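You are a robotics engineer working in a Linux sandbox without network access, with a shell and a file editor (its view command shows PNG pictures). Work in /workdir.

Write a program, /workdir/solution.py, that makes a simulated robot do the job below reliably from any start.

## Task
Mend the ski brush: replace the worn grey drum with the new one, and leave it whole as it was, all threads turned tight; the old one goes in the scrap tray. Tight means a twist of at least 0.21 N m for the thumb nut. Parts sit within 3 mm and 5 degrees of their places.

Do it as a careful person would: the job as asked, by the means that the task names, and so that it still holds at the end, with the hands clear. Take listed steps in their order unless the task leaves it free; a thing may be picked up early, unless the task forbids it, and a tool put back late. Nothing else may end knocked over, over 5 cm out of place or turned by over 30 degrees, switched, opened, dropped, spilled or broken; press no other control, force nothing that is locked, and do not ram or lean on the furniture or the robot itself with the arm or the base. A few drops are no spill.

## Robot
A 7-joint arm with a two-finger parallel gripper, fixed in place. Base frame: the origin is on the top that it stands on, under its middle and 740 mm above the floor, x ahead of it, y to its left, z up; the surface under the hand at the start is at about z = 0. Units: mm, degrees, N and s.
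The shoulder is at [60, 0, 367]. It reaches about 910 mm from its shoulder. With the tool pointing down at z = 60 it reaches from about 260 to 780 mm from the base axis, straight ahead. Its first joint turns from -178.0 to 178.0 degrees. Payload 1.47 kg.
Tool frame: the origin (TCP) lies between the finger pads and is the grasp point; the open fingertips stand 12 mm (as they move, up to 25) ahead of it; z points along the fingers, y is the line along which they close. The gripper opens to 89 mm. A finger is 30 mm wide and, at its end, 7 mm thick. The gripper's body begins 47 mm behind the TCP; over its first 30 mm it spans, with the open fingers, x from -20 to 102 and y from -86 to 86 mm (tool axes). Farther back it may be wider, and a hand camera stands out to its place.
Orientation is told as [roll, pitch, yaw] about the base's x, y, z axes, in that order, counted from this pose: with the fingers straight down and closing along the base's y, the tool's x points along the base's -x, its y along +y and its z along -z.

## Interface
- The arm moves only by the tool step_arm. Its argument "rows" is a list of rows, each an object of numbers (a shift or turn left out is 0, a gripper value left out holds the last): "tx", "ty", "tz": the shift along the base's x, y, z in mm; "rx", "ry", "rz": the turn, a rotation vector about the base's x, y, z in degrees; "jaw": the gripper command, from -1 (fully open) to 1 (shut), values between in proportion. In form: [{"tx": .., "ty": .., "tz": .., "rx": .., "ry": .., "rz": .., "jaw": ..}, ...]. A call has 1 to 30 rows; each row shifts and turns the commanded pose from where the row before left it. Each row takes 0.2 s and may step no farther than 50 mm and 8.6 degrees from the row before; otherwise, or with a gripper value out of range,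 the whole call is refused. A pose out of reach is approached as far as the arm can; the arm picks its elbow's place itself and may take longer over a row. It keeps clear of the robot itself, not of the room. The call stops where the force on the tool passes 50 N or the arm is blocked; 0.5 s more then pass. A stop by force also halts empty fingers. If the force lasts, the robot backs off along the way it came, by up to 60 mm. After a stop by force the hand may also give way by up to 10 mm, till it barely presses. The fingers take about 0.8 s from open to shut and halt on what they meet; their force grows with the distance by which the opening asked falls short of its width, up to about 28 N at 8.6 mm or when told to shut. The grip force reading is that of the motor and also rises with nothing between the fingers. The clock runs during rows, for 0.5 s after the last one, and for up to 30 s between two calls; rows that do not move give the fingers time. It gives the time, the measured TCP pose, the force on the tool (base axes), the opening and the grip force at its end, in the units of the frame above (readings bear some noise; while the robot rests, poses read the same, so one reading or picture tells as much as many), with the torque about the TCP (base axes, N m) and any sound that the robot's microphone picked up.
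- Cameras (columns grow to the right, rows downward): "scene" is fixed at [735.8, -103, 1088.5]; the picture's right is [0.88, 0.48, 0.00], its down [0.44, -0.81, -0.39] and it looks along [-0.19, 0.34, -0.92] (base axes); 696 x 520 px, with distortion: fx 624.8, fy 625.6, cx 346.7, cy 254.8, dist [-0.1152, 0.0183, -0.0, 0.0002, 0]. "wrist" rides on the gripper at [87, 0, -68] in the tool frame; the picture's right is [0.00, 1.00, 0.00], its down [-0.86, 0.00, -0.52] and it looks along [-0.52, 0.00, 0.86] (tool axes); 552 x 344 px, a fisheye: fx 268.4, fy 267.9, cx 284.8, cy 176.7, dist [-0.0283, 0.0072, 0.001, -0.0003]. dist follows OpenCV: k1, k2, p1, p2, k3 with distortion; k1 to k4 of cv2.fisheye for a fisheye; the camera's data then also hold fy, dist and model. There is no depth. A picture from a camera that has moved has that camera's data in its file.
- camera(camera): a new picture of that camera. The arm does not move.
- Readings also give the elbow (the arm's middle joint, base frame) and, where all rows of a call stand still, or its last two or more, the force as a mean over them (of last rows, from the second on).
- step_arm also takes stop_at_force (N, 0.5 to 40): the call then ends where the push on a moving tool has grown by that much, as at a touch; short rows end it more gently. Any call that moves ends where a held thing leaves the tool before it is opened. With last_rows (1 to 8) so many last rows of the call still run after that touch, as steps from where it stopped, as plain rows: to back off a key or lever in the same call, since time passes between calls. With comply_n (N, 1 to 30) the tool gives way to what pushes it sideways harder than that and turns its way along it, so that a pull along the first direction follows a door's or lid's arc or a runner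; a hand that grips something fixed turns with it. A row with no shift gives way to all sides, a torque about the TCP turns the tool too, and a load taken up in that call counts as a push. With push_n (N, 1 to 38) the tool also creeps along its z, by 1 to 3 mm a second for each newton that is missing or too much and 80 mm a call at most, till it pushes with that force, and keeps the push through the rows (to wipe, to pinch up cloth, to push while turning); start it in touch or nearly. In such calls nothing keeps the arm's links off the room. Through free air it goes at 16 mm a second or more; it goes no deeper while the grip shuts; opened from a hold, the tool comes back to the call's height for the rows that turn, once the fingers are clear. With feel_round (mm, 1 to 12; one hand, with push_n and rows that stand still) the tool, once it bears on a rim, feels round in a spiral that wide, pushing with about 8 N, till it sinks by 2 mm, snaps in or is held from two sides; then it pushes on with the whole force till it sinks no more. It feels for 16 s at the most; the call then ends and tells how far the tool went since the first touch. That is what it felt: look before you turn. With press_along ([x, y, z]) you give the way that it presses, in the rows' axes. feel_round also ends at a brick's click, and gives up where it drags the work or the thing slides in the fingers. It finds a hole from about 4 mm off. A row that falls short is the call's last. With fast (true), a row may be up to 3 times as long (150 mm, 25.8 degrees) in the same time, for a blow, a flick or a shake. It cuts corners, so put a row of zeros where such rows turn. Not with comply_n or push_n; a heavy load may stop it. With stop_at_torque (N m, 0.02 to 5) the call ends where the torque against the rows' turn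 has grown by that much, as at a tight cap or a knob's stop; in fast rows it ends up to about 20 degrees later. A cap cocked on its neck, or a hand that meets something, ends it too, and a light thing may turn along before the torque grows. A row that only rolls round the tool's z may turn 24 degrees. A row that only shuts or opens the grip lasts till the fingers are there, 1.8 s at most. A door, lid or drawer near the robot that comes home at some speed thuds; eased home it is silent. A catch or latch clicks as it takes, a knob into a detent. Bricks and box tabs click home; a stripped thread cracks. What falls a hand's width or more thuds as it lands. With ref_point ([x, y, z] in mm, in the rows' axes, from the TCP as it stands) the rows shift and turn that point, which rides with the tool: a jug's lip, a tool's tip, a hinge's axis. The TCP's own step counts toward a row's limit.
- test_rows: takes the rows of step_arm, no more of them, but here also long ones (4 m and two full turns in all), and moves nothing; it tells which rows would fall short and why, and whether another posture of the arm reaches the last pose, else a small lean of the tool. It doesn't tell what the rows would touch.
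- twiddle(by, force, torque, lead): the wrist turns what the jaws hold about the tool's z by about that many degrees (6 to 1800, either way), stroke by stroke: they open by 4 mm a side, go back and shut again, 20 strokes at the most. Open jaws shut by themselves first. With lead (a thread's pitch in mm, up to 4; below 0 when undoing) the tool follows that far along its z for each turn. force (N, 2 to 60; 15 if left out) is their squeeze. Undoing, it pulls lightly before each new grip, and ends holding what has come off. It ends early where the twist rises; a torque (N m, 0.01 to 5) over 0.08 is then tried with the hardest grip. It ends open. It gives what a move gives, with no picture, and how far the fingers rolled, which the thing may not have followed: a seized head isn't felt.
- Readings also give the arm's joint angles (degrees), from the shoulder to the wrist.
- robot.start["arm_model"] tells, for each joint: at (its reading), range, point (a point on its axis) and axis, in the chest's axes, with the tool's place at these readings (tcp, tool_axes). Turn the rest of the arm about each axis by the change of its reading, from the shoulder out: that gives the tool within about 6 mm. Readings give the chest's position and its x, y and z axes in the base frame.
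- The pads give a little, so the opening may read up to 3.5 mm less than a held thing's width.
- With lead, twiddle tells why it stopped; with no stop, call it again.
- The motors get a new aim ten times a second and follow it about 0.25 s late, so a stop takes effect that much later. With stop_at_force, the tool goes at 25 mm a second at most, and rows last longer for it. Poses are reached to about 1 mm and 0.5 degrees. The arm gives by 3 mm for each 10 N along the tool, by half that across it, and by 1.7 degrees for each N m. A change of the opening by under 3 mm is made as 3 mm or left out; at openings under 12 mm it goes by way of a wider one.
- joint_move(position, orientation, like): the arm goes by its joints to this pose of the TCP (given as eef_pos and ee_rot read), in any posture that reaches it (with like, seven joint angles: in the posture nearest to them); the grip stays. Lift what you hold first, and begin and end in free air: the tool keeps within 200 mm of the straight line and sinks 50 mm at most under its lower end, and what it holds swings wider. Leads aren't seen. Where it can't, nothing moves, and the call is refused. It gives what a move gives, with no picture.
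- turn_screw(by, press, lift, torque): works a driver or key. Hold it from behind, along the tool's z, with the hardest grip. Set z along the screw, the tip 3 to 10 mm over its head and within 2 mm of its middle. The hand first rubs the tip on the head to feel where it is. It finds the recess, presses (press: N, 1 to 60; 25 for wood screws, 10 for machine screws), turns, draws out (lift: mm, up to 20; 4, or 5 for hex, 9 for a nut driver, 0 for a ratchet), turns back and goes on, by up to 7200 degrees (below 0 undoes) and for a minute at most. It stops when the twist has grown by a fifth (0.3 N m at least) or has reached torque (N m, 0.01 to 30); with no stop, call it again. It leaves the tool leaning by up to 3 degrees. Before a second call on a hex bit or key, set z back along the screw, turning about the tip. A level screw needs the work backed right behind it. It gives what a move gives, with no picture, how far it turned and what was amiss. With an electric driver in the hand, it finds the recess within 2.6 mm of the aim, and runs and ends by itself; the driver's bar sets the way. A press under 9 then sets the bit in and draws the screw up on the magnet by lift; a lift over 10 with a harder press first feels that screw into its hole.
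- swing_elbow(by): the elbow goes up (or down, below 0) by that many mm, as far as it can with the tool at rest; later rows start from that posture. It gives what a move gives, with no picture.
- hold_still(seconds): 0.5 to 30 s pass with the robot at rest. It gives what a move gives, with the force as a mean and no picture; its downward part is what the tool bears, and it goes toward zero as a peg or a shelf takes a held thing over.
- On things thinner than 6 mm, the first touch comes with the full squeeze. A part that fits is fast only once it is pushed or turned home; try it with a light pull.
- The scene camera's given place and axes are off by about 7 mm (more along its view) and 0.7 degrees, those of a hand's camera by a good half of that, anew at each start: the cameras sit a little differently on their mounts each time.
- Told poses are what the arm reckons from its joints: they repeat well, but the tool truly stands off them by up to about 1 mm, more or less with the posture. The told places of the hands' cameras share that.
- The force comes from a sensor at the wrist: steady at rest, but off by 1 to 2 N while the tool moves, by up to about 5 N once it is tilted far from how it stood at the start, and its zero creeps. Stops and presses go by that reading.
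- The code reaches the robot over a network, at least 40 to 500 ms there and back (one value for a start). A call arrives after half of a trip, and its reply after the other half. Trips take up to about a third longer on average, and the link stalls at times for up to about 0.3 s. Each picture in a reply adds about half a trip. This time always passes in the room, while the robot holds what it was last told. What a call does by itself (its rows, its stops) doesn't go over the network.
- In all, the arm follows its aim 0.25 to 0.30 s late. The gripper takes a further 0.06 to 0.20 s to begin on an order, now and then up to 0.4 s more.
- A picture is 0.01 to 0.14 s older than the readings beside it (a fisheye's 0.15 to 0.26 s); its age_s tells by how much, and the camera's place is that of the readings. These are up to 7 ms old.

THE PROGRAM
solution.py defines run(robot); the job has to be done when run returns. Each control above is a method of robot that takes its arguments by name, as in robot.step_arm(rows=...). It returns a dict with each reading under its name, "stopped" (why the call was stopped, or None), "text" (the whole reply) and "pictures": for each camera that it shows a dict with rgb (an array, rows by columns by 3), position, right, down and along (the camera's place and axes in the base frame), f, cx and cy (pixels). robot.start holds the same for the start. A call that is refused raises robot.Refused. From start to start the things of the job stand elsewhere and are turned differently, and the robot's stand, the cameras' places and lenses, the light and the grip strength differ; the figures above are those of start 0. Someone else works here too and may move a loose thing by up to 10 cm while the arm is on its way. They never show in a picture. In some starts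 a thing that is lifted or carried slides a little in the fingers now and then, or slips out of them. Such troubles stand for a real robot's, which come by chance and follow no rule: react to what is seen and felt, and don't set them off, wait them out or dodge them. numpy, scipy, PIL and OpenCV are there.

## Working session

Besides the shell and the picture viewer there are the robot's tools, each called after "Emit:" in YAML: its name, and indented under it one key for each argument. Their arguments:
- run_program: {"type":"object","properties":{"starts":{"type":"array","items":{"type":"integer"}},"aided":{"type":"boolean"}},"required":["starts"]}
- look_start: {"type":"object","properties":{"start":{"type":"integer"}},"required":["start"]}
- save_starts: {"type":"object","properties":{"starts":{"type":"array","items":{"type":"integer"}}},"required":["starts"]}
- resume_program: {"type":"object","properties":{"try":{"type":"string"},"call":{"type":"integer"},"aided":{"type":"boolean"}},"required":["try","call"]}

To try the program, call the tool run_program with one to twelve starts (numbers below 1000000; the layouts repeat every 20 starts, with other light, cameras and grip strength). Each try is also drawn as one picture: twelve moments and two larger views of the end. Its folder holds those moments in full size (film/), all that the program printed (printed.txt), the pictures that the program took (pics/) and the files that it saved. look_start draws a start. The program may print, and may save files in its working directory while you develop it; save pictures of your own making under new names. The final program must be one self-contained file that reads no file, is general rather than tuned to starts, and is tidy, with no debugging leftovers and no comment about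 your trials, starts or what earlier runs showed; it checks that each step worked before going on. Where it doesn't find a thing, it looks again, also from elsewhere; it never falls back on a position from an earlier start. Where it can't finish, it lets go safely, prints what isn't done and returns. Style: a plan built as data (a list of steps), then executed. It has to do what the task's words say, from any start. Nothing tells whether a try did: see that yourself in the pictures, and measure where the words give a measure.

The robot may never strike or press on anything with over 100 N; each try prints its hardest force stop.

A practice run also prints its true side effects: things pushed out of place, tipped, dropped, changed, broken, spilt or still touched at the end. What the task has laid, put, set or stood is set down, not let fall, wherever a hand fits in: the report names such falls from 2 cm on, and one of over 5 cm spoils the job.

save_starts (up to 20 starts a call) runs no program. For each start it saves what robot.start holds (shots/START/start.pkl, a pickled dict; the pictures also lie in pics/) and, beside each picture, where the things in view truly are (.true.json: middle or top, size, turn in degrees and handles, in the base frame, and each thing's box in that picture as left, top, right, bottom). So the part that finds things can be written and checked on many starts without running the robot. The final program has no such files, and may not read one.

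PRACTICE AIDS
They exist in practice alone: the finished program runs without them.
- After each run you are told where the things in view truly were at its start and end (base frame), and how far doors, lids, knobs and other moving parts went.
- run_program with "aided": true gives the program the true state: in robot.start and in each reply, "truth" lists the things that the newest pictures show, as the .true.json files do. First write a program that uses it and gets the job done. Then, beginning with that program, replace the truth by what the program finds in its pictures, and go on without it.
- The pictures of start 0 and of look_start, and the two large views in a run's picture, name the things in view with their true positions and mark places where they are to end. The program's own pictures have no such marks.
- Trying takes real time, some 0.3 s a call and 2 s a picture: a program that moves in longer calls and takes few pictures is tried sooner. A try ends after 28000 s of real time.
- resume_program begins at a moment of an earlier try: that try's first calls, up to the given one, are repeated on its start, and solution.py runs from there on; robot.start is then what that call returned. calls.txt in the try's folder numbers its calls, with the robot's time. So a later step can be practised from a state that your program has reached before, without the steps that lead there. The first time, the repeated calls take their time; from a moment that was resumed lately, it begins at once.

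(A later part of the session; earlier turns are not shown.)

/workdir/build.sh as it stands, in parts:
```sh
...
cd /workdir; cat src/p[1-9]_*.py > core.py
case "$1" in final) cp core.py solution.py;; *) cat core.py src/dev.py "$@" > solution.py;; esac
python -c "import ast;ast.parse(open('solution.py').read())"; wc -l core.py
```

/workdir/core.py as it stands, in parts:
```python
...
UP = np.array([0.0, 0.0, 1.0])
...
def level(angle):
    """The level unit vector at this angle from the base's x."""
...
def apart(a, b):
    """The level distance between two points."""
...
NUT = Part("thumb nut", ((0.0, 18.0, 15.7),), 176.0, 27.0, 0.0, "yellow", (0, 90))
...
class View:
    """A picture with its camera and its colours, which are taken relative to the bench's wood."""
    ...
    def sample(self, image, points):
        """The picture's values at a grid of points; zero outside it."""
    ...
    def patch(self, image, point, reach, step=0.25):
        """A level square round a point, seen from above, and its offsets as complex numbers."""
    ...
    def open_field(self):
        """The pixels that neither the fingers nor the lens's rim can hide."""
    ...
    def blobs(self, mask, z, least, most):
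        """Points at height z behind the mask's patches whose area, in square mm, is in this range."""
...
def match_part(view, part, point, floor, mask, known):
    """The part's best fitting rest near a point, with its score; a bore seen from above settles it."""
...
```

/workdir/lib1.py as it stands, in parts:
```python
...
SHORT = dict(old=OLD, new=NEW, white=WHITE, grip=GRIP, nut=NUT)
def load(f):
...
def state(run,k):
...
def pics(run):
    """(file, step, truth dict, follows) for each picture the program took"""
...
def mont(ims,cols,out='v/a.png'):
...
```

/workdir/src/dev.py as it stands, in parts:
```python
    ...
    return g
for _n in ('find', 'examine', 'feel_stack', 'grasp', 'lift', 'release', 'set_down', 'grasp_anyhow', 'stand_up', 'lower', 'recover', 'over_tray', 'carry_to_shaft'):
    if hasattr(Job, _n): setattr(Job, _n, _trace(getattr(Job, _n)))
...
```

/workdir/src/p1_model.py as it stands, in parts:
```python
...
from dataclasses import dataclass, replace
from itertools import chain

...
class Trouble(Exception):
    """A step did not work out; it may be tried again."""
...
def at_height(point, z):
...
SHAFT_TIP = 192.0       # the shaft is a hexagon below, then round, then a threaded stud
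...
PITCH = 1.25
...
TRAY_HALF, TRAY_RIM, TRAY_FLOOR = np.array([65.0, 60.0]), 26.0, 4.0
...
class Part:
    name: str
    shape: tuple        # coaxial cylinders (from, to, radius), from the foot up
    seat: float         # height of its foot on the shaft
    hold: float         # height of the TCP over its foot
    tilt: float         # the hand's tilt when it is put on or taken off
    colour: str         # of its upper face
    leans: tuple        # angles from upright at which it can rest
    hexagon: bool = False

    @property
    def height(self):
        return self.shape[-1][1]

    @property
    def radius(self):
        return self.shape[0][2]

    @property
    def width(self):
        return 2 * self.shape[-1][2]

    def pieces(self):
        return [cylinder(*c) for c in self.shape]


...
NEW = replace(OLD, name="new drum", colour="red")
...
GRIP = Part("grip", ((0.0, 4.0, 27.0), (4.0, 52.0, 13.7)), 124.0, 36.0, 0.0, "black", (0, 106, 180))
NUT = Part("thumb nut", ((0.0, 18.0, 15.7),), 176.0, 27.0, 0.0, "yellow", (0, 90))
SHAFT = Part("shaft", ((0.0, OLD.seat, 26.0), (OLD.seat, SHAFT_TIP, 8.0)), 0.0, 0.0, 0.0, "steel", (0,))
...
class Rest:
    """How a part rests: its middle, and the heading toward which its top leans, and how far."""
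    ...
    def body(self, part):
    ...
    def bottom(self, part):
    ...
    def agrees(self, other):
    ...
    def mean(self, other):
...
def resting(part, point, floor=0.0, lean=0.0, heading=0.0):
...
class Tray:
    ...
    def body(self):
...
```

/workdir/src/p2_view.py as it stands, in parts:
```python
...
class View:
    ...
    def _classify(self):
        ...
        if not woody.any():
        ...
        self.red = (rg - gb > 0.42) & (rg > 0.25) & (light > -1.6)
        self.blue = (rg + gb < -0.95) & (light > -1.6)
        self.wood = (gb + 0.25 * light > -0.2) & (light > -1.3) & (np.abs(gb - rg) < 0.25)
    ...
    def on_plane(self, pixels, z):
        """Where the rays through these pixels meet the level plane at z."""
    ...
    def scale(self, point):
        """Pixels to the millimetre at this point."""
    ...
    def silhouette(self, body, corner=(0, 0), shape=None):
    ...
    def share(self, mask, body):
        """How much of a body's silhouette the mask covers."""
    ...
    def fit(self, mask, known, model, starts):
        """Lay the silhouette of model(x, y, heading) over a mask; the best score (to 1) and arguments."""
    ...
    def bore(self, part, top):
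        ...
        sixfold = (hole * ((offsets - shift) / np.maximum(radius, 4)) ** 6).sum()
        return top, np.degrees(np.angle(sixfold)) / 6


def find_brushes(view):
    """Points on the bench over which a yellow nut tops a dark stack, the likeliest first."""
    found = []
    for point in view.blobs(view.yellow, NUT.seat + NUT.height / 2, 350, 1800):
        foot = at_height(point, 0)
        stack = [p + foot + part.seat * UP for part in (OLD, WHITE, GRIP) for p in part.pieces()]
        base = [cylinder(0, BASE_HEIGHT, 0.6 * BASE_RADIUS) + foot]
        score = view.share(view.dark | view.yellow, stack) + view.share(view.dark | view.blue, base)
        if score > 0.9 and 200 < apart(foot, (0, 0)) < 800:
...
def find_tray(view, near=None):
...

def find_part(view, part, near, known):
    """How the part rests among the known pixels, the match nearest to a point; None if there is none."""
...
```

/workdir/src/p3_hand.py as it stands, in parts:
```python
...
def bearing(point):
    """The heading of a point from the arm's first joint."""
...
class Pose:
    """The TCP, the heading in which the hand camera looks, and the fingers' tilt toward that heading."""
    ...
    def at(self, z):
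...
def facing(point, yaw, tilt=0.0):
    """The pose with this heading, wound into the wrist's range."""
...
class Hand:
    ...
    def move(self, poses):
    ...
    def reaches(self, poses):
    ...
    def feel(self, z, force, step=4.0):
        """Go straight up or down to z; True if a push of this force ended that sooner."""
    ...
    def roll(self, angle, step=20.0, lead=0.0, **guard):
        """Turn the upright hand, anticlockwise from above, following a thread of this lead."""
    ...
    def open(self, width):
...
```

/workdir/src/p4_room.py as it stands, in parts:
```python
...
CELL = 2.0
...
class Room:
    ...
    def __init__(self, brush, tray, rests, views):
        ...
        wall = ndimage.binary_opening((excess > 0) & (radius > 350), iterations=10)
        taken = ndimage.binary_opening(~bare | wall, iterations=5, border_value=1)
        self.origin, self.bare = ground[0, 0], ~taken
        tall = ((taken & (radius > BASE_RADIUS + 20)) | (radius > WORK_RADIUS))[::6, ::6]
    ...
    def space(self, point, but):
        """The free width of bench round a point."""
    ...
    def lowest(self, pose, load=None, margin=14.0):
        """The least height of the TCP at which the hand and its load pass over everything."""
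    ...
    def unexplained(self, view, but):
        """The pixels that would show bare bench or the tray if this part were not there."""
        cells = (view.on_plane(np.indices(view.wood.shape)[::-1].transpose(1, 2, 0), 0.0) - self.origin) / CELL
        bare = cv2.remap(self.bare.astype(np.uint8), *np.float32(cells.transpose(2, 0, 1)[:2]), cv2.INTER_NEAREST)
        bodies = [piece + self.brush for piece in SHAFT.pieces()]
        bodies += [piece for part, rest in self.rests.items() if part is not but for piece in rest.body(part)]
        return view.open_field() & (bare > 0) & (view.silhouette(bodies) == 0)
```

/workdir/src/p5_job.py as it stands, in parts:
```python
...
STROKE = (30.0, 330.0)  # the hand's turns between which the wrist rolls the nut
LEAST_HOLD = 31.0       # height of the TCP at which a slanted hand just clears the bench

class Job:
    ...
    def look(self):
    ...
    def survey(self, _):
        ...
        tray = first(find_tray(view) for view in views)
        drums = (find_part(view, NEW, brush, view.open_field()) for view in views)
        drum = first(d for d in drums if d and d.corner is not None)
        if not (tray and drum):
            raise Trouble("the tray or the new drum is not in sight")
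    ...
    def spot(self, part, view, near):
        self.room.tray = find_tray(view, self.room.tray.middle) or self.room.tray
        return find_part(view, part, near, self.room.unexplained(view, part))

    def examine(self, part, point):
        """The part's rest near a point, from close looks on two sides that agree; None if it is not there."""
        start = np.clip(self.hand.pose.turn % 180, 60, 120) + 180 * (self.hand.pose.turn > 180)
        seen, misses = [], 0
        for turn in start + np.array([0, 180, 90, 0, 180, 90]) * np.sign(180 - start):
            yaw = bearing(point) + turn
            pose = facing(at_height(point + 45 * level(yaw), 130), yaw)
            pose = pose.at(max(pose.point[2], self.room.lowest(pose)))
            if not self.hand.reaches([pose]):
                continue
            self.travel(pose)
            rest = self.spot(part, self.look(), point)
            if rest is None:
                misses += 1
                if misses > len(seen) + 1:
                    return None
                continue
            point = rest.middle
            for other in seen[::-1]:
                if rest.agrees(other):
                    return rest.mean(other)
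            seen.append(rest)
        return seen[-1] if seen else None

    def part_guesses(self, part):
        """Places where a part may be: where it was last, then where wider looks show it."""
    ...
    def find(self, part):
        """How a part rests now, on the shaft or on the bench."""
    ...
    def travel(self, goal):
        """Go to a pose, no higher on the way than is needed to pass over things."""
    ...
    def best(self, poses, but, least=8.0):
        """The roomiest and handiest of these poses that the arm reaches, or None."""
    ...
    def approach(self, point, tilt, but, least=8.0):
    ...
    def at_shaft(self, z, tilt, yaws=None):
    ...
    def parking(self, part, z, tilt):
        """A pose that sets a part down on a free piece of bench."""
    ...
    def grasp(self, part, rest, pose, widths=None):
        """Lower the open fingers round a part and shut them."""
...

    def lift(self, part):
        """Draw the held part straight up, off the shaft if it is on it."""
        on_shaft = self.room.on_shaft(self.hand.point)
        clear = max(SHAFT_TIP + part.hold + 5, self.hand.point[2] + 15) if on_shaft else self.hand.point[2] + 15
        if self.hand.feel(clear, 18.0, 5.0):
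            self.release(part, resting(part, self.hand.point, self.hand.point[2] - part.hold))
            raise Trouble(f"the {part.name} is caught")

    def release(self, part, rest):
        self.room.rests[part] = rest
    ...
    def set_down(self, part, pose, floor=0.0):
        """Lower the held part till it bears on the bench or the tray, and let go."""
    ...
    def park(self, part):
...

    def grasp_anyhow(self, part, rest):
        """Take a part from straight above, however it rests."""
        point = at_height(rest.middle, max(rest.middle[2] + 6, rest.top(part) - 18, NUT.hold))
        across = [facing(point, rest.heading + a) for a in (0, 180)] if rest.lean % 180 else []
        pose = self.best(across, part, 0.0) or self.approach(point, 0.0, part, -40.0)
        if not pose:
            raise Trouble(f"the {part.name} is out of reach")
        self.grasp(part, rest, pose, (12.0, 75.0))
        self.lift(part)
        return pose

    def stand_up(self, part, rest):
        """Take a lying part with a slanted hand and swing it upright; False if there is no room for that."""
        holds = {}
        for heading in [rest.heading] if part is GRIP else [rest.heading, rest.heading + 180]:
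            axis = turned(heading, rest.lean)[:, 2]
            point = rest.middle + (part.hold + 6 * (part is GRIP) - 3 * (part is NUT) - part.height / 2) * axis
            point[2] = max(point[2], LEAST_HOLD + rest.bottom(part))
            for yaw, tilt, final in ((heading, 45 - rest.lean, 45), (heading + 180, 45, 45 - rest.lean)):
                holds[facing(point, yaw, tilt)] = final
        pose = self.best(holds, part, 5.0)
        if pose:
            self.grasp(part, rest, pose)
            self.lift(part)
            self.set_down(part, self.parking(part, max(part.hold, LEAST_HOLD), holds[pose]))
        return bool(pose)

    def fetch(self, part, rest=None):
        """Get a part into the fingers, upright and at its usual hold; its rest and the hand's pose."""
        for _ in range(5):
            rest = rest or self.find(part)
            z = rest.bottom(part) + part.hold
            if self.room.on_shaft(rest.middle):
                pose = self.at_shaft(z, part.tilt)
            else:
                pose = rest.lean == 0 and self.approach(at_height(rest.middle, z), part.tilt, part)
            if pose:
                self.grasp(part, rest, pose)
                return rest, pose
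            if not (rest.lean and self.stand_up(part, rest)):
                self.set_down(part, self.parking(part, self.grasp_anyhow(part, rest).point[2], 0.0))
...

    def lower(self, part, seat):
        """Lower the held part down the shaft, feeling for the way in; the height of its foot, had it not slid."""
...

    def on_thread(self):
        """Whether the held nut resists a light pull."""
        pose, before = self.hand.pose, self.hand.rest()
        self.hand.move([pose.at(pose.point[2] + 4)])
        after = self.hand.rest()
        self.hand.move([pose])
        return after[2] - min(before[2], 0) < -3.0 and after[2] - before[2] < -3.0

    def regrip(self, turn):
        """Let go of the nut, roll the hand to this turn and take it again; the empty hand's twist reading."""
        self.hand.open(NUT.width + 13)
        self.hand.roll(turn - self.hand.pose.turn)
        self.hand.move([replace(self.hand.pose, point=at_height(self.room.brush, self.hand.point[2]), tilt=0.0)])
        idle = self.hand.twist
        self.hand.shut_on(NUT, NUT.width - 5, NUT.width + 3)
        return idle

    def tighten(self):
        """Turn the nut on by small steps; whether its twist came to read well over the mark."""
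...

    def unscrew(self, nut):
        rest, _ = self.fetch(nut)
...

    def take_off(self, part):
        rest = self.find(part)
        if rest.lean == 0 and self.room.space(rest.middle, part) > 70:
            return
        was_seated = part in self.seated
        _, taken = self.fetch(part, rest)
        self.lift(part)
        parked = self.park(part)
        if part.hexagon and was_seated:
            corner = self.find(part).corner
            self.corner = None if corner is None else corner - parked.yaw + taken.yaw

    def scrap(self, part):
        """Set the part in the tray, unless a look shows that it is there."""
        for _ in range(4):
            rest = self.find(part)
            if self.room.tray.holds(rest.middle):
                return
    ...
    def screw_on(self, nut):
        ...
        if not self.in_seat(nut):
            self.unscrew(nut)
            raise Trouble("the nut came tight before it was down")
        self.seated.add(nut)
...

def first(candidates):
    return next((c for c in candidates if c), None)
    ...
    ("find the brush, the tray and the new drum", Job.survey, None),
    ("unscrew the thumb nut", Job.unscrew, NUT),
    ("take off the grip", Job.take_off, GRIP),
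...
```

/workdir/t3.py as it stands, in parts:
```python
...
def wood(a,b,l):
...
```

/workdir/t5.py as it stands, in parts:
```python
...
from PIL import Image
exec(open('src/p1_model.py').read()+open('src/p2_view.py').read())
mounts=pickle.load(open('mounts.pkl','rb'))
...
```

View /workdir/v/a.png

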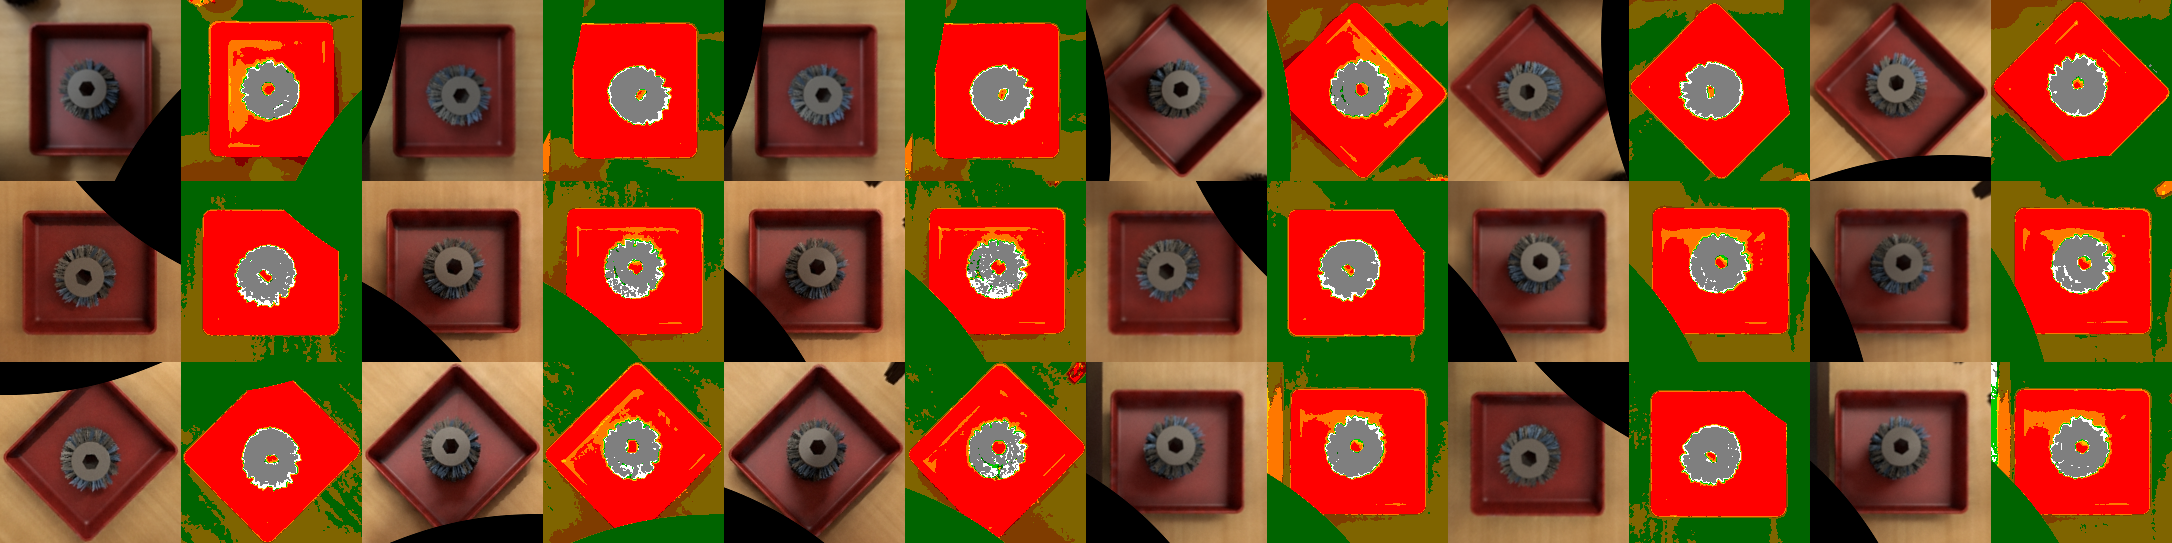

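```bash
cd /workdir && cat > t9.py <<'E'
from lib1 import *
ims=[]
for run in sys.argv[1:]:
    room,mount=state(run,1)
    for f,step,tr,part,nxt in pics(run):
        if part is NUT and 'wrist' in f and step in (1,8):
            v=View(load(f),mount)
            pts=v.blobs(v.yellow&v.open_field(),9,350,1800)
            if not pts: continue
            p=min(pts,key=lambda p:apart(p,v.position))
            if apart(p,v.position)>130: continue
            s,rest=match_part(v,NUT,p,0,ndimage.binary_fill_holes(v.yellow),v.open_field())
            top=rest.middle+9*UP; d=v.position-top
            toward=np.degrees(np.arctan2(d[1],d[0])); th=np.degrees(np.arctan2(np.hypot(*d[:2]),d[2]))
            arc=np.array([[level(toward+a) for a in range(-50,51,5)]])
            face,wall,ledge=(v.sample(v.rgb[...,0],top+r*arc-depth*UP) for r,depth in ((7.8,0),(9.5,1.5),(11.3,3)))
            print(f,tr.get('nut',(0,0,-1))[2],round(s,2),rest.lean,rest.corner is not None,'zenith',round(th),'az',round(toward),'ridge',np.median(np.minimum(face,ledge)/wall).round(2), np.median(wall/np.maximum(face,ledge)).round(2))
            if th>28: ims.append(np.dstack([v.patch(v.rgb[...,k],top,25,0.25)[0] for k in range(3)]).astype(np.uint8))
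mont(ims,6)
E
python t9.py runs/012_*
```

```text
runs/012_start17/pics/353_wrist.png 0.0 1.09 0.0 True zenith 14 az 0 ridge 0.99 0.99
runs/012_start17/pics/357_wrist.png 0.0 1.11 0.0 True zenith 13 az -178 ridge 1.0 1.0
runs/012_start17/pics/362_wrist.png 0.0 0.87 0 False zenith 39 az 171 ridge 0.96 0.98
runs/012_start19/pics/278_wrist.png 0.0 1.06 0.0 True zenith 14 az -179 ridge 0.99 0.99
runs/012_start19/pics/282_wrist.png 0.0 1.12 0.0 True zenith 14 az 1 ridge 1.0 1.0
runs/012_start19/pics/287_wrist.png 0.0 1.1 0.0 True zenith 39 az 3 ridge 0.99 1.0
runs/012_start2/pics/287_wrist.png 0.0 1.12 0.0 True zenith 12 az 108 ridge 1.0 0.99
runs/012_start2/pics/292_wrist.png 0.0 1.12 0.0 True zenith 12 az -71 ridge 1.0 0.99
runs/012_start2/pics/297_wrist.png 0.0 1.09 0.0 True zenith 41 az -81 ridge 0.99 0.99
runs/012_start4/pics/156_wrist.png 180.0 1.09 0.0 True zenith 19 az -79 ridge 1.12 0.88
runs/012_start4/pics/161_wrist.png 180.0 1.07 0.0 True zenith 14 az 104 ridge 0.98 0.93
runs/012_start4/pics/166_wrist.png 180.0 1.03 0.0 True zenith 40 az 112 ridge 1.42 0.61
runs/012_start4/pics/178_wrist.png -1 0.95 0.0 True zenith 33 az 149 ridge 1.26 0.71
runs/012_start4/pics/183_wrist.png -1 1.11 0.0 True zenith 14 az -68 ridge 1.04 0.94
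runs/012_start4/pics/188_wrist.png -1 1.08 0.0 True zenith 39 az -68 ridge 1.26 0.77
runs/012_start4/pics/201_wrist.png -1 1.1 0.0 True zenith 15 az -59 ridge 1.03 0.93
runs/012_start4/pics/206_wrist.png -1 1.04 0.0 True zenith 13 az 120 ridge 0.97 0.87
runs/012_start4/pics/211_wrist.png -1 1.06 0.0 True zenith 39 az 122 ridge 1.18 0.69
runs/012_start4/pics/373_wrist.png 180.0 1.11 0.0 True zenith 14 az -50 ridge 1.03 0.95
runs/012_start4/pics/377_wrist.png 180.0 1.06 0.0 True zenith 14 az 130 ridge 0.95 0.86
runs/012_start4/pics/382_wrist.png 180.0 1.06 0.0 True zenith 40 az 132 ridge 1.17 0.69
runs/012_start5/pics/273_wrist.png 0.0 1.1 0.0 True zenith 14 az 60 ridge 0.99 1.0
runs/012_start5/pics/278_wrist.png 0.0 1.12 0.0 True zenith 14 az -121 ridge 1.0 0.99
runs/012_start5/pics/283_wrist.png 0.0 1.08 0.0 True zenith 40 az -132 ridge 0.98 0.99
runs/012_start7/pics/297_wrist.png 0.0 1.12 0.0 True zenith 15 az -91 ridge 1.0 1.0
runs/012_start7/pics/301_wrist.png 0.0 1.11 0.0 True zenith 14 az 90 ridge 0.99 1.0
runs/012_start7/pics/306_wrist.png 0.0 1.02 0.0 True zenith 41 az 102 ridge 0.98 0.99
```

```bash
cd /workdir && cp -r src src_v012 && python - <<'E'
import re
def sub(f, a, b):
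    s=open(f).read(); assert s.count(a)==1, (f, a, s.count(a)); open(f,'w').write(s.replace(a,b))
m='src/p1_model.py'
sub(m,'''        return self.shape[0][2]
''','''        return max(radius for _, _, radius in self.shape)
''')
sub(m,'''    def pieces(self):
''','''    @property
    def reversible(self):
        return len(self.shape) == 1

    def pieces(self):
''')
sub(m,'''NUT = Part("thumb nut", ((0.0, 18.0, 15.7),), 176.0, 27.0, 0.0, "yellow", (0, 90))''',
'''NUT = Part("thumb nut", ((0.0, 3.0, 9.5), (3.0, 18.0, 15.7)), 176.0, 27.0, 0.0, "yellow", (0, 90, 180))''')
v='src/p2_view.py'
sub(v,'''        self.blue = (rg + gb''','''        self.reddish = (rg - gb > 0.2) & (rg > 0.04)
        self.blue = (rg + gb''')
sub(v,'''        return top, np.degrees(np.angle(sixfold)) / 6
''','''        return top, np.degrees(np.angle(sixfold)) / 6

    def shows_hub(self, top):
        """Whether the nut's hub stands round the hole at this point: its wall shows as a darker arc."""
        _, depth, radius = NUT.shape[0]
        toward = np.degrees(np.arctan2(*(self.position - top)[1::-1]))
        arc = np.array([[level(toward + a) for a in range(-50, 51, 5)]])
        face, wall, ledge = (self.sample(self.rgb[..., 0], top + (radius + 1.75 * k) * arc - (k + 1) * depth / 2 * UP)
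                             for k in (-1, 0, 1))
        return np.median(wall / np.maximum(face, ledge + 1)) < 0.89
''')
s=open(v).read()
i=s.index('def find_part(')
s=s[:i]+'''def find_part(view, part, near, known, tray):
    """How the part rests among the known pixels, the match nearest to a point; None if there is none."""
    trayed = view.reddish & (view.silhouette(tray.body()) > 0)
    mask = ndimage.binary_fill_holes(view.yellow if part is NUT else ~view.wood & ~trayed)
    speck = cv2.getStructuringElement(cv2.MORPH_ELLIPSE, (2 * int(5 * view.scale(at_height(near, 0))) + 1,) * 2)
    area = np.pi * part.radius ** 2
    points = view.blobs(cv2.morphologyEx(np.uint8(mask & known), cv2.MORPH_OPEN, speck),
                        part.height / 2, 0.3 * area, 4 * area)
    if part.hexagon and part.colour in view.paints:
        points += view.blobs(view.paints[part.colour] & known, part.height, 350, 1300)
    foreign = np.any([paint for colour, paint in view.paints.items() if colour != part.colour], axis=0) & ~trayed
    found = []
    for point in sorted(points, key=lambda p: apart(p, near))[:6]:
        score, rest = match_part(view, part, point, TRAY_FLOOR * tray.holds(point), mask, known)
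        if score > 0.55 and view.share(foreign, rest.body(part)) < 0.15:
            found.append((score - apart(rest.middle, near) / 1000, rest))
    return max(found, key=lambda f: f[0], default=(0, None))[1]


def match_part(view, part, point, floor, mask, known):
    """The part's best fitting rest near a point, with its score; a bore seen from above settles it."""
    matches = []
    for lean in part.leans:
        headings = range(0, 180 if part.reversible else 360, 60) if lean % 180 else [0]
        score, (x, y, heading) = view.fit(
            mask, known, lambda x, y, a: resting(part, (x, y), floor, lean, a).body(part),
            [(point[0], point[1], a) for a in headings])
        rest = resting(part, (x, y), floor, lean, heading)
        bore = lean == 0 and part.colour in view.paints and view.bore(part, rest.middle + part.height / 2 * UP)
        if bore and score > 0.55:
            flipped = part is NUT and view.shows_hub(bore[0])
            return score + 0.2, Rest(bore[0] - part.height / 2 * UP, 180 * flipped, corner=bore[1])
        matches.append((score, rest))
    return max(matches, key=lambda m: m[0])


'''
open(v,'w').write(s)
r='src/p4_room.py'
sub(r,'''        taken = ndimage.binary_opening(~bare | wall, iterations=5, border_value=1)
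''','''        labels, _ = ndimage.label(~ndimage.binary_opening(~bare | wall, iterations=5, border_value=1))
        taken = labels != np.bincount(labels[labels > 0]).argmax()
''')
sub(r,'''        cells = (view.on_plane(np.indices(view.wood.shape)[::-1].transpose(1, 2, 0), 0.0) - self.origin) / CELL
        bare = cv2.remap(self.bare.astype(np.uint8), *np.float32(cells.transpose(2, 0, 1)[:2]), cv2.INTER_NEAREST)
''','''        known, pixels = view.open_field(), np.indices(view.wood.shape)[::-1].transpose(1, 2, 0)
        for z in (0.0, 35.0):
            x, y, _ = np.float32((view.on_plane(pixels, z) - self.origin) / CELL).transpose(2, 0, 1)
            known &= cv2.remap(self.bare.astype(np.uint8), x, y, cv2.INTER_NEAREST) > 0
''')
sub(r,'''        return view.open_field() & (bare > 0) & (view.silhouette(bodies) == 0)''','''        return known & (view.silhouette(bodies) == 0)''')
j='src/p5_job.py'
sub(j,'''LEAST_HOLD = 31.0 ''','''REACH = (300.0, 700.0)  # distances from the base's axis at which the upright hand turns freely
LEAST_HOLD = 31.0 ''')
sub(j,'''        drums = (find_part(view, NEW, brush, view.open_field()) for view in views)
''','''        drums = (find_part(view, NEW, brush, view.open_field(), tray) for view in views if tray)
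''')
sub(j,'''        if not (tray and drum):''','''        if not drum:''')
sub(j,'''self.room.unexplained(view, part))
''','''self.room.unexplained(view, part), self.room.tray)
''')
s=open(j).read()
a=s.index('    def examine('); b=s.index('    def part_guesses(')
s=s[:a]+'''    def examine(self, part, point):
        """The part's rest near a point, from close looks on two sides that agree; None if it is not there."""
        start = np.clip(self.hand.pose.turn % 180, 60, 120) + 180 * (self.hand.pose.turn > 180)
        seen, misses = [], 0
        for turn in start + np.array([0, 180, 90, 135, 45, 0]) * np.sign(180 - start):
            yaw = bearing(point) + turn
            pose = facing(within_reach(at_height(point + (-20 if part is NUT else 45) * level(yaw), 130)), yaw)
            pose = pose.at(max(pose.point[2], self.room.lowest(pose)))
            if not self.hand.reaches([pose]):
                continue
            self.travel(pose)
            rest = self.spot(part, self.look(), point)
            if rest is None:
                misses += 1
                if misses > len(seen) + 1:
                    break
                continue
            point = rest.middle
            for other in seen[::-1]:
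                if rest.agrees(other):
                    return rest.mean(other)
            seen.append(rest)
        return first(rest for rest, other in combinations(seen, 2) if apart(rest.middle, other.middle) < 15)

'''+s[b:]
a=s.index('    def lift('); b=s.index('    def release(')
s=s[:a]+'''    def lift(self, part):
        """Draw the held part straight up, off the shaft if it is on it."""
        on_shaft = self.room.on_shaft(self.hand.point)
        clear = max(SHAFT_TIP + part.hold + 5, self.hand.point[2] + 15) if on_shaft else self.hand.point[2] + 15
        if all(self.hand.feel(clear, force, 5.0) for force in (12.0, 18.0, 24.0)):
            self.release(part, resting(part, self.hand.point, self.hand.point[2] - part.hold))
            raise Trouble(f"the {part.name} is caught")

'''+s[b:]
a=s.index('    def grasp_anyhow('); b=s.index('    def lower(')
s=s[:a]+'''    def grasp_anyhow(self, part, rest):
        """Take a part however it rests: from straight above, or aslant where the arm does not reach so."""
        point = at_height(rest.middle, max(rest.middle[2] + 6, rest.top(part) - 18, NUT.hold))
        across = [facing(point, rest.heading + a) for a in (0, 180)] if rest.lean % 180 else []
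        aslant = [Pose(at_height(point, max(point[2], LEAST_HOLD)), bearing(point) + 180, t) for t in (-30, 30, -50)]
        pose = (self.best(across, part, 0.0) or self.approach(point, 0.0, part, -40.0)
                or self.best(aslant, part, -40.0))
        if not pose:
            raise Trouble(f"the {part.name} is out of reach")
        self.grasp(part, rest, pose, (12.0, 75.0))
        self.lift(part)
        return pose

    def swing_up(self, part, rest):
        """Take a toppled part with a slanted hand and swing it to its next more upright rest, if there is room."""
        swing = rest.lean - part.leans[part.leans.index(rest.lean) - 1]
        rise = max(LEAST_HOLD + rest.bottom(part) - rest.middle[2], 0)
        holds = {}
        for heading in rest.heading + np.arange(0, 360, 15 if rest.lean == 180 else 180 if part.reversible else 360):
            point = rest.middle + min(16, 30 - rise) * level(heading) + rise * UP
            holds[facing(point, heading, 45 - swing)] = 45
            holds[facing(point, heading + 180, 45)] = 45 - swing
        pose = self.best(holds, part, 5.0)
        if pose:
            self.grasp(part, rest, pose)
            self.lift(part)
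            self.set_down(part, self.parking(part, max(part.hold, LEAST_HOLD), holds[pose]))
        return bool(pose)

    def put_right(self, part, rest):
        """Move a part that rests awkwardly to a free piece of bench, more upright if that can be done."""
        if not (rest.lean and self.swing_up(part, rest)):
            pose = self.grasp_anyhow(part, rest)
            self.set_down(part, self.parking(part, pose.point[2], pose.tilt))

    def fetch(self, part, rest=None):
        """Get a part into the fingers, upright and at its usual hold; its rest and the hand's pose."""
        for _ in range(6):
            rest = rest or self.find(part)
            z = rest.bottom(part) + part.hold
            if self.room.on_shaft(rest.middle):
                pose = self.at_shaft(z, part.tilt)
            else:
                pose = rest.lean == 0 and self.approach(at_height(rest.middle, z), part.tilt, part)
            if pose:
                self.grasp(part, rest, pose)
                return rest, pose
            self.put_right(part, rest)
            rest = None
        raise Trouble(f"the {part.name} does not stand free")

'''+s[b:]
a=s.index('    def on_thread('); b=s.index('    def regrip(')
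s=s[:a]+'''    def on_thread(self):
        """Whether the held nut resists a light pull; if it does not, it stays drawn up."""
        pose, before = self.hand.pose, self.hand.rest()
        self.hand.move([pose.at(pose.point[2] + 4)])
        holds = self.hand.rest()[2] - min(before[2], 0) < -3.0
        if holds:
            self.hand.move([pose])
        return holds

    def unscrew(self):
        """Turn the held nut off its thread, stroke by stroke."""
        for _ in range(14):
            self.hand.roll(STROKE[1] - self.hand.pose.turn, lead=PITCH)
            if not self.on_thread():
                return
            self.regrip(STROKE[0])

'''+s[b:]
a=s.index('    def unscrew(self, nut)'); b=s.index('    def scrap(')
s=s[:a]+'''    def take_off(self, part):
        """Take a part off the shaft and leave it on a free piece of bench."""
        rest, was_seated = self.find(part), part in self.seated
        if not self.room.on_shaft(rest.middle):
            if self.room.space(rest.middle, part) < 70:
                self.put_right(part, rest)
            return
        _, taken = self.fetch(part, rest)
        if part is NUT:
            self.unscrew()
        self.lift(part)
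        parked = self.park(part)
        if part.hexagon and was_seated:
            corner = self.find(part).corner
            self.corner = None if corner is None else corner - parked.yaw + taken.yaw

'''+s[b:]
open(j,'w').write(s)
sub(j,'''            self.unscrew(nut)
''','''            self.take_off(nut)
''')
sub(j,'''Job.unscrew, NUT''','''Job.take_off, NUT''')
sub(j,'''def first(candidates):''','''def within_reach(point):
    distance = apart(point, (0, 0))
    return at_height(point * np.clip(distance, *REACH) / distance, point[2])


def first(candidates):''')
sub(m,'from itertools import chain','from itertools import chain, combinations')
sub('src/dev.py',"'stand_up'","'swing_up', 'put_right', 'unscrew'")
E
./build.sh
cat > t10.py <<'E'
from lib1 import *
for run in sys.argv[1:]:
    for f,step,tr,part,nxt in pics(run):
        if step and 'spot' in nxt:
            room,mount=state(run,step)
            v=View(load(f),mount if 'wrist' in f else np.zeros(6))
            key=[k for k,p in SHORT.items() if p is part][0]
            near=tr[key][0] if key in tr else at_height(v.position,0)
            room.tray=find_tray(v,room.tray.middle) or room.tray
            r=find_part(v,part,near,room.unexplained(v,part),room.tray)
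            err=None if r is None or key not in tr else round(apart(r.middle,tr[key][0]),1)
            print(f[5:],key,tr.get(key,(0,0,-1))[2],'camdist',round(apart(v.position,near)),'->',r and (r.middle.round(),r.lean),'err',err,'| was',nxt[7:50])
E
python t10.py runs/012_start17 runs/012_start19 runs/012_start4
```

```text
1115 core.py
012_start17/pics/170_wrist.png white 0.0 camdist 43 -> (array([ 186., -550.,   21.]), 0) err 0.8 | was Rest([ 186.2 -549.8   21. ] l0.0 h0 c-13.4)
012_start17/pics/175_wrist.png white 0.0 camdist 43 -> (array([ 187., -550.,   21.]), 0) err 0.3 | was Rest([ 186.8 -550.2   21. ] l0.0 h0 c-13.7)
012_start17/pics/196_wrist.png old 0.0 camdist 43 -> (array([ 212., -148.,   25.]), 0) err 1.1 | was Rest([  82.7 -111.7   27.5] l90 h98 cNone)
012_start17/pics/222_scene.png old 0.0 camdist 952 -> (array([ 197., -153.,   32.]), 90) err 15.6 | was Rest([529.9  38.2  21. ] l0 h67 cNone)
012_start17/pics/226_wrist.png old 0.0 camdist 387 -> (array([ 215., -144.,   32.]), 90) err 5.2 | was None
012_start17/pics/230_wrist.png old 0.0 camdist 355 -> None err None | was None
012_start17/pics/234_wrist.png old 0.0 camdist 152 -> None err None | was Rest([-165.3  -79.9   27.5] l90 h95 cNone)
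012_start17/pics/238_wrist.png old 0.0 camdist 345 -> None err None | was None
012_start17/pics/242_wrist.png old 0.0 camdist 420 -> None err None | was None
012_start17/pics/246_wrist.png old 0.0 camdist 278 -> (array([ 211., -150.,   32.]), 90) err 2.7 | was Rest([ 210.6 -149.9   31.5] l90 h167 cNone)
012_start17/pics/251_wrist.png old 0.0 camdist 45 -> (array([ 210., -147.,   25.]), 0) err 0.8 | was Rest([ 209.9 -147.1   25. ] l0 h5 cNone)
012_start17/pics/257_wrist.png old 0.0 camdist 44 -> (array([ 210., -147.,   25.]), 0) err 0.9 | was Rest([ 209.7 -147.    25. ] l0 h9 cNone)
012_start17/pics/261_wrist.png new 0.0 camdist 45 -> (array([ 128., -270.,   21.]), 0) err 1.5 | was Rest([ 127.9 -269.9   21. ] l0.0 h0 c-29.6)
012_start17/pics/266_wrist.png new 0.0 camdist 42 -> (array([ 128., -270.,   21.]), 0) err 1.5 | was Rest([ 127.8 -270.    21. ] l0.0 h0 c30.0)
012_start17/pics/283_wrist.png new 0.0 camdist 42 -> (array([ 361., -294.,   21.]), 0) err 0.9 | was Rest([ 361.1 -294.1   21. ] l0.0 h0 c-8.8)
012_start17/pics/287_wrist.png new 0.0 camdist 44 -> (array([ 361., -294.,   21.]), 0) err 1.0 | was Rest([ 361.  -294.2   21. ] l0.0 h0 c-8.6)
012_start17/pics/308_wrist.png white 0.0 camdist 44 -> (array([ 187., -550.,   21.]), 0) err 0.5 | was Rest([ 186.5 -549.9   21. ] l0.0 h0 c-13.1)
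012_start17/pics/312_wrist.png white 0.0 camdist 43 -> (array([ 186., -550.,   21.]), 0) err 1.0 | was Rest([ 186.  -549.6   21. ] l0.0 h0 c-13.1)
012_start17/pics/331_wrist.png grip 0.0 camdist 43 -> (array([  31., -480.,   26.]), 0) err 0.7 | was Rest([  31.4 -479.6   26. ] l0 h-12 cNone)
012_start17/pics/335_wrist.png grip 0.0 camdist 43 -> (array([  32., -480.,   26.]), 0) err 0.3 | was Rest([  32.1 -479.7   26. ] l0 h6 cNone)
012_start17/pics/353_wrist.png nut 0.0 camdist 45 -> (array([   2., -344.,    9.]), np.int64(0)) err 0.1 | was Rest([   1.9 -343.9    9. ] l0.0 h0 c0.5)
012_start17/pics/357_wrist.png nut 0.0 camdist 43 -> (array([   2., -343.,    9.]), np.int64(0)) err 0.7 | was Rest([   1.5 -343.5    9. ] l0.0 h0 c12.2)
012_start17/pics/425_wrist.png old 0.0 camdist 43 -> (array([ 210., -149.,   25.]), 0) err 1.9 | was Rest([ 156.4 -306.9   27.5] l90 h150 cNone)
012_start17/pics/431_wrist.png old 0.0 camdist 203 -> (array([ 283., -192.,   28.]), 90) err 85.3 | was Rest([ 321.3 -269.    27.5] l90 h101 cNone)
012_start17/pics/435_wrist.png old 0.0 camdist 207 -> (array([ 205., -142.,   25.]), 0) err 8.0 | was Rest([ 220.6 -155.4   31.5] l90 h66 cNone)
012_start17/pics/439_wrist.png old 0.0 camdist 43 -> (array([ 210., -147.,   25.]), 0) err 0.8 | was Rest([  70.3 -114.3   27.5] l90 h93 cNone)
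012_start17/pics/459_wrist.png old 0.0 camdist 114 -> None err None | was None
012_start17/pics/464_wrist.png old 0.0 camdist 114 -> None err None | was None
012_start17/pics/465_scene.png old 0.0 camdist 952 -> (array([ 196., -153.,   32.]), 90) err 16.4 | was Rest([ 196.1 -154.    31.5] l90 h130 cNone)
012_start17/pics/469_wrist.png old 0.0 camdist 34 -> (array([ 211., -147.,   25.]), 0) err 0.6 | was Rest([ 211.1 -144.5   25. ] l0 h8 cNone)
012_start17/pics/475_wrist.png old 0.0 camdist 45 -> (array([ 208., -145.,   32.]), 90) err 3.0 | was Rest([ 210.4 -146.6   27.5] l90 h53 cNone)
012_start19/pics/168_wrist.png white 0.0 camdist 45 -> (array([351., 388.,  21.]), 0) err 0.5 | was Rest([350.9 388.5  21. ] l0.0 h0 c-5.0)
012_start19/pics/172_wrist.png white 0.0 camdist 45 -> (array([351., 389.,  21.]), 0) err 0.3 | was Rest([350.8 388.9  21. ] l0.0 h0 c-4.9)
012_start19/pics/195_wrist.png old 0.0 camdist 44 -> (array([-11., 287.,  32.]), 90) err 3.3 | was None
012_start19/pics/199_wrist.png old 0.0 camdist 46 -> (array([-11., 289.,  25.]), 0) err 1.3 | was Rest([-10.4 289.4  25. ] l0 h5 cNone)
012_start19/pics/204_wrist.png old 0.0 camdist 44 -> (array([-11., 289.,  25.]), 0) err 1.3 | was Rest([-11.1 290.4  25. ] l0 h53 cNone)
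012_start19/pics/208_wrist.png new 0.0 camdist 45 -> (array([ 87., 407.,  21.]), 0) err 0.9 | was Rest([ 87.4 407.3  21. ] l0.0 h0 c-7.6)
012_start19/pics/213_wrist.png new 0.0 camdist 47 -> (array([ 88., 407.,  21.]), 0) err 0.6 | was Rest([ 87.7 407.4  21. ] l0.0 h0 c-8.3)
012_start19/pics/232_wrist.png white 0.0 camdist 45 -> (array([351., 389.,  21.]), 0) err 0.4 | was Rest([351.2 388.6  21. ] l0.0 h0 c-5.8)
012_start19/pics/237_wrist.png white 0.0 camdist 44 -> (array([351., 389.,  21.]), 0) err 0.6 | was Rest([351.4 388.6  21. ] l0.0 h0 c-5.0)
012_start19/pics/255_wrist.png grip 0.0 camdist 44 -> (array([236., 262.,  26.]), 0) err 0.8 | was Rest([236.4 262.5  26. ] l0 h3 cNone)
012_start19/pics/260_wrist.png grip 0.0 camdist 45 -> (array([236., 263.,  26.]), 0) err 0.8 | was Rest([236.2 262.9  26. ] l0 h-6 cNone)
012_start19/pics/278_wrist.png nut 0.0 camdist 45 -> (array([322., 524.,   9.]), np.int64(0)) err 0.7 | was Rest([322.1 524.3   9. ] l0.0 h0 c-10.9)
012_start19/pics/282_wrist.png nut 0.0 camdist 45 -> (array([322., 524.,   9.]), np.int64(0)) err 0.9 | was Rest([321.8 524.1   9. ] l0.0 h0 c9.2)
012_start19/pics/359_wrist.png old 0.0 camdist 45 -> (array([-10., 286.,  32.]), 90) err 3.8 | was Rest([-32.2 568.9  27.5] l90 h11 cNone)
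012_start19/pics/363_wrist.png old 0.0 camdist 293 -> (array([ -8., 293.,  32.]), 90) err 3.2 | was Rest([-12.6 299.9  31.5] l90 h108 cNone)
012_start19/pics/367_wrist.png old 0.0 camdist 55 -> (array([ -7., 292.,  32.]), 90) err 3.0 | was Rest([-12.5 291.5  25. ] l0 h28 cNone)
012_start19/pics/372_wrist.png old 0.0 camdist 47 -> (array([-10., 286.,  32.]), 90) err 4.0 | was Rest([-33.6 570.6  27.5] l90 h5 cNone)
012_start19/pics/378_wrist.png old 0.0 camdist 269 -> (array([ -9., 293.,  32.]), 90) err 3.3 | was None
012_start19/pics/382_wrist.png old 0.0 camdist 299 -> (array([ -8., 292.,  32.]), 90) err 2.9 | was Rest([-13.1 299.4  31.5] l90 h108 cNone)
012_start19/pics/386_wrist.png old 0.0 camdist 54 -> (array([ -8., 291.,  32.]), 90) err 2.1 | was Rest([-12.5 291.5  25. ] l0 h36 cNone)
012_start19/pics/390_wrist.png old 0.0 camdist 46 -> (array([-10., 286.,  32.]), 90) err 4.0 | was None
012_start19/pics/395_wrist.png old 0.0 camdist 44 -> (array([-10., 289.,  25.]), 0) err 1.3 | was Rest([ -9.7 289.8  25. ] l0 h-13 cNone)
012_start4/pics/146_wrist.png nut 180.0 camdist 395 -> (array([479., 483.,  16.]), 90) err 403.3 | was None
012_start4/pics/151_wrist.png nut 180.0 camdist 316 -> None err None | was None
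012_start4/pics/152_scene.png nut 180.0 camdist 567 -> (array([717., 140.,   9.]), np.int64(180)) err 16.3 | was Rest([717.3 139.7   9. ] l0.0 h0 c-6.2)
012_start4/pics/156_wrist.png nut 180.0 camdist 59 -> (array([716., 156.,   9.]), np.int64(180)) err 0.5 | was Rest([715.5 156.3   9. ] l0.0 h0 c11.3)
012_start4/pics/161_wrist.png nut 180.0 camdist 43 -> (array([715., 156.,   9.]), np.int64(0)) err 0.6 | was Rest([715.5 156.1   9. ] l0.0 h0 c-4.3)
012_start4/pics/178_wrist.png nut -1 camdist 0 -> (array([710., 156.,   9.]), np.int64(180)) err None | was Rest([710.1 156.1   9. ] l0.0 h0 c12.5)
012_start4/pics/183_wrist.png nut -1 camdist 0 -> (array([710., 157.,   9.]), np.int64(0)) err None | was Rest([710.2 156.6   9. ] l0.0 h0 c-5.1)
012_start4/pics/201_wrist.png nut -1 camdist 0 -> (array([531., 205.,   9.]), np.int64(0)) err None | was Rest([530.8 205.4   9. ] l0.0 h0 c-8.2)
012_start4/pics/206_wrist.png nut -1 camdist 0 -> (array([531., 206.,   9.]), np.int64(180)) err None | was Rest([530.9 205.5   9. ] l0.0 h0 c28.7)
012_start4/pics/249_wrist.png white 0.0 camdist 43 -> (array([256., 486.,  21.]), 0) err 1.1 | was Rest([256.1 486.1  21. ] l0.0 h0 c-2.1)
012_start4/pics/253_wrist.png white 0.0 camdist 44 -> (array([255., 486.,  21.]), 0) err 0.4 | was Rest([254.7 486.2  21. ] l0.0 h0 c-1.3)
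012_start4/pics/274_wrist.png old 0.0 camdist 43 -> (array([146., 305.,  25.]), 0) err 0.2 | was Rest([146.4 304.5  25. ] l0 h5 cNone)
012_start4/pics/278_wrist.png old 0.0 camdist 42 -> (array([146., 305.,  25.]), 0) err 0.6 | was Rest([145.7 303.4  25. ] l0 h-10 cNone)
012_start4/pics/283_wrist.png new 0.0 camdist 42 -> (array([283., 172.,  21.]), 0) err 0.5 | was Rest([283.2 171.5  21. ] l0.0 h0 c-24.7)
012_start4/pics/287_wrist.png new 0.0 camdist 44 -> (array([284., 172.,  21.]), 0) err 0.5 | was Rest([283.5 171.9  21. ] l0.0 h0 c-25.2)
012_start4/pics/307_wrist.png white 0.0 camdist 43 -> (array([255., 486.,  21.]), 0) err 0.2 | was Rest([255.  485.8  21. ] l0.0 h0 c-1.7)
012_start4/pics/311_wrist.png white 0.0 camdist 43 -> (array([255., 486.,  21.]), 0) err 0.3 | was Rest([255.1 485.7  21. ] l0.0 h0 c-1.6)
012_start4/pics/328_wrist.png white 0.0 camdist 36 -> (array([264., 471.,  21.]), 0) err 0.2 | was Rest([263.8 471.   21. ] l0.0 h0 c-25.3)
012_start4/pics/332_wrist.png white 0.0 camdist 43 -> (array([264., 471.,  21.]), 0) err 0.3 | was Rest([263.8 470.8  21. ] l0.0 h0 c-26.1)
012_start4/pics/350_wrist.png grip 0.0 camdist 44 -> (array([432., 109.,  26.]), 0) err 1.4 | was Rest([431.7 108.5  26. ] l0 h4 cNone)
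012_start4/pics/355_wrist.png grip 0.0 camdist 42 -> (array([432., 108.,  26.]), 0) err 0.8 | was Rest([432.3 108.3  26. ] l0 h2 cNone)
012_start4/pics/373_wrist.png nut 180.0 camdist 43 -> (array([535., 201.,   9.]), np.int64(0)) err 0.6 | was Rest([535.5 200.8   9. ] l0.0 h0 c-14.4)
012_start4/pics/377_wrist.png nut 180.0 camdist 43 -> (array([535., 200.,   9.]), np.int64(180)) err 1.0 | was Rest([535.1 200.4   9. ] l0.0 h0 c19.8)
012_start4/pics/447_wrist.png old 0.0 camdist 43 -> (array([146., 305.,  25.]), 0) err 0.6 | was Rest([145.3 303.   25. ] l0 h-1 cNone)
012_start4/pics/451_wrist.png old 0.0 camdist 43 -> (array([146., 305.,  25.]), 0) err 0.5 | was Rest([146.5 304.2  25. ] l0 h2 cNone)
```

```bash
cd /workdir && cat > t11.py <<'E'
from lib1 import *
ims=[]
for spec in sys.argv[1:]:
    run,names=spec.split(':'); run='runs/'+run
    for f,step,tr,part,nxt in pics(run):
        if f.split('/')[-1].split('_')[0] in names.split(','):
            room,mount=state(run,step)
            v=View(load(f),mount if 'wrist' in f else np.zeros(6))
            t0=room.tray; tray=room.tray=find_tray(v,room.tray.middle) or room.tray
            known=room.unexplained(v,part)
            trayed = v.reddish & (v.silhouette(tray.body()) > 0)
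            mask = ndimage.binary_fill_holes(v.yellow if part is NUT else ~v.wood & ~trayed)
            key=[k for k,p in SHORT.items() if p is part][0]
            r=find_part(v,part,tr[key][0] if key in tr else at_height(v.position,0),known,tray)
            m=np.full(v.rgb.shape,200,np.uint8); m[trayed]=(255,150,150); m[mask]=0; m[~known]=m[~known]//2+np.array([0,0,100],np.uint8)
            im=v.rgb.astype(np.uint8).copy()
            for body,col in ((tray.body(),(0,255,255)),)+(((r.body(part),(0,255,0)),) if r else ()):
                cs,_=cv2.findContours((v.silhouette(body)>127).astype(np.uint8),cv2.RETR_EXTERNAL,cv2.CHAIN_APPROX_NONE)
                cv2.drawContours(m,cs,-1,col,1)
            print(f,t0.middle,tray.middle,r and (r.middle,r.lean))
            ims+=[im,m]
mont(ims,4)
E
python t11.py 012_start19:195,359,390 012_start17:475,431,234
```

```text
runs/012_start19/pics/195_wrist.png [ -8.85 289.5    0.  ] [ -8.85 289.5    0.  ] (array([-11.48, 287.04,  31.5 ]), 90)
runs/012_start19/pics/359_wrist.png [ -7.1  289.45   0.  ] [ -7.1  289.45   0.  ] (array([ -9.65, 286.21,  31.5 ]), 90)
runs/012_start19/pics/390_wrist.png [ -7.1  289.45   0.  ] [ -7.1  289.45   0.  ] (array([ -9.99, 285.95,  31.5 ]), 90)
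runs/012_start17/pics/234_wrist.png [ 210.49 -147.74    0.  ] [ 210.49 -147.74    0.  ] None
runs/012_start17/pics/431_wrist.png [ 205.85 -147.79    0.  ] [ 211.18 -145.57    0.  ] (array([ 283.49, -191.92,   27.5 ]), 90)
runs/012_start17/pics/475_wrist.png [ 205.85 -147.79    0.  ] [ 205.85 -147.79    0.  ] (array([ 208.48, -145.45,   31.5 ]), 90)
```

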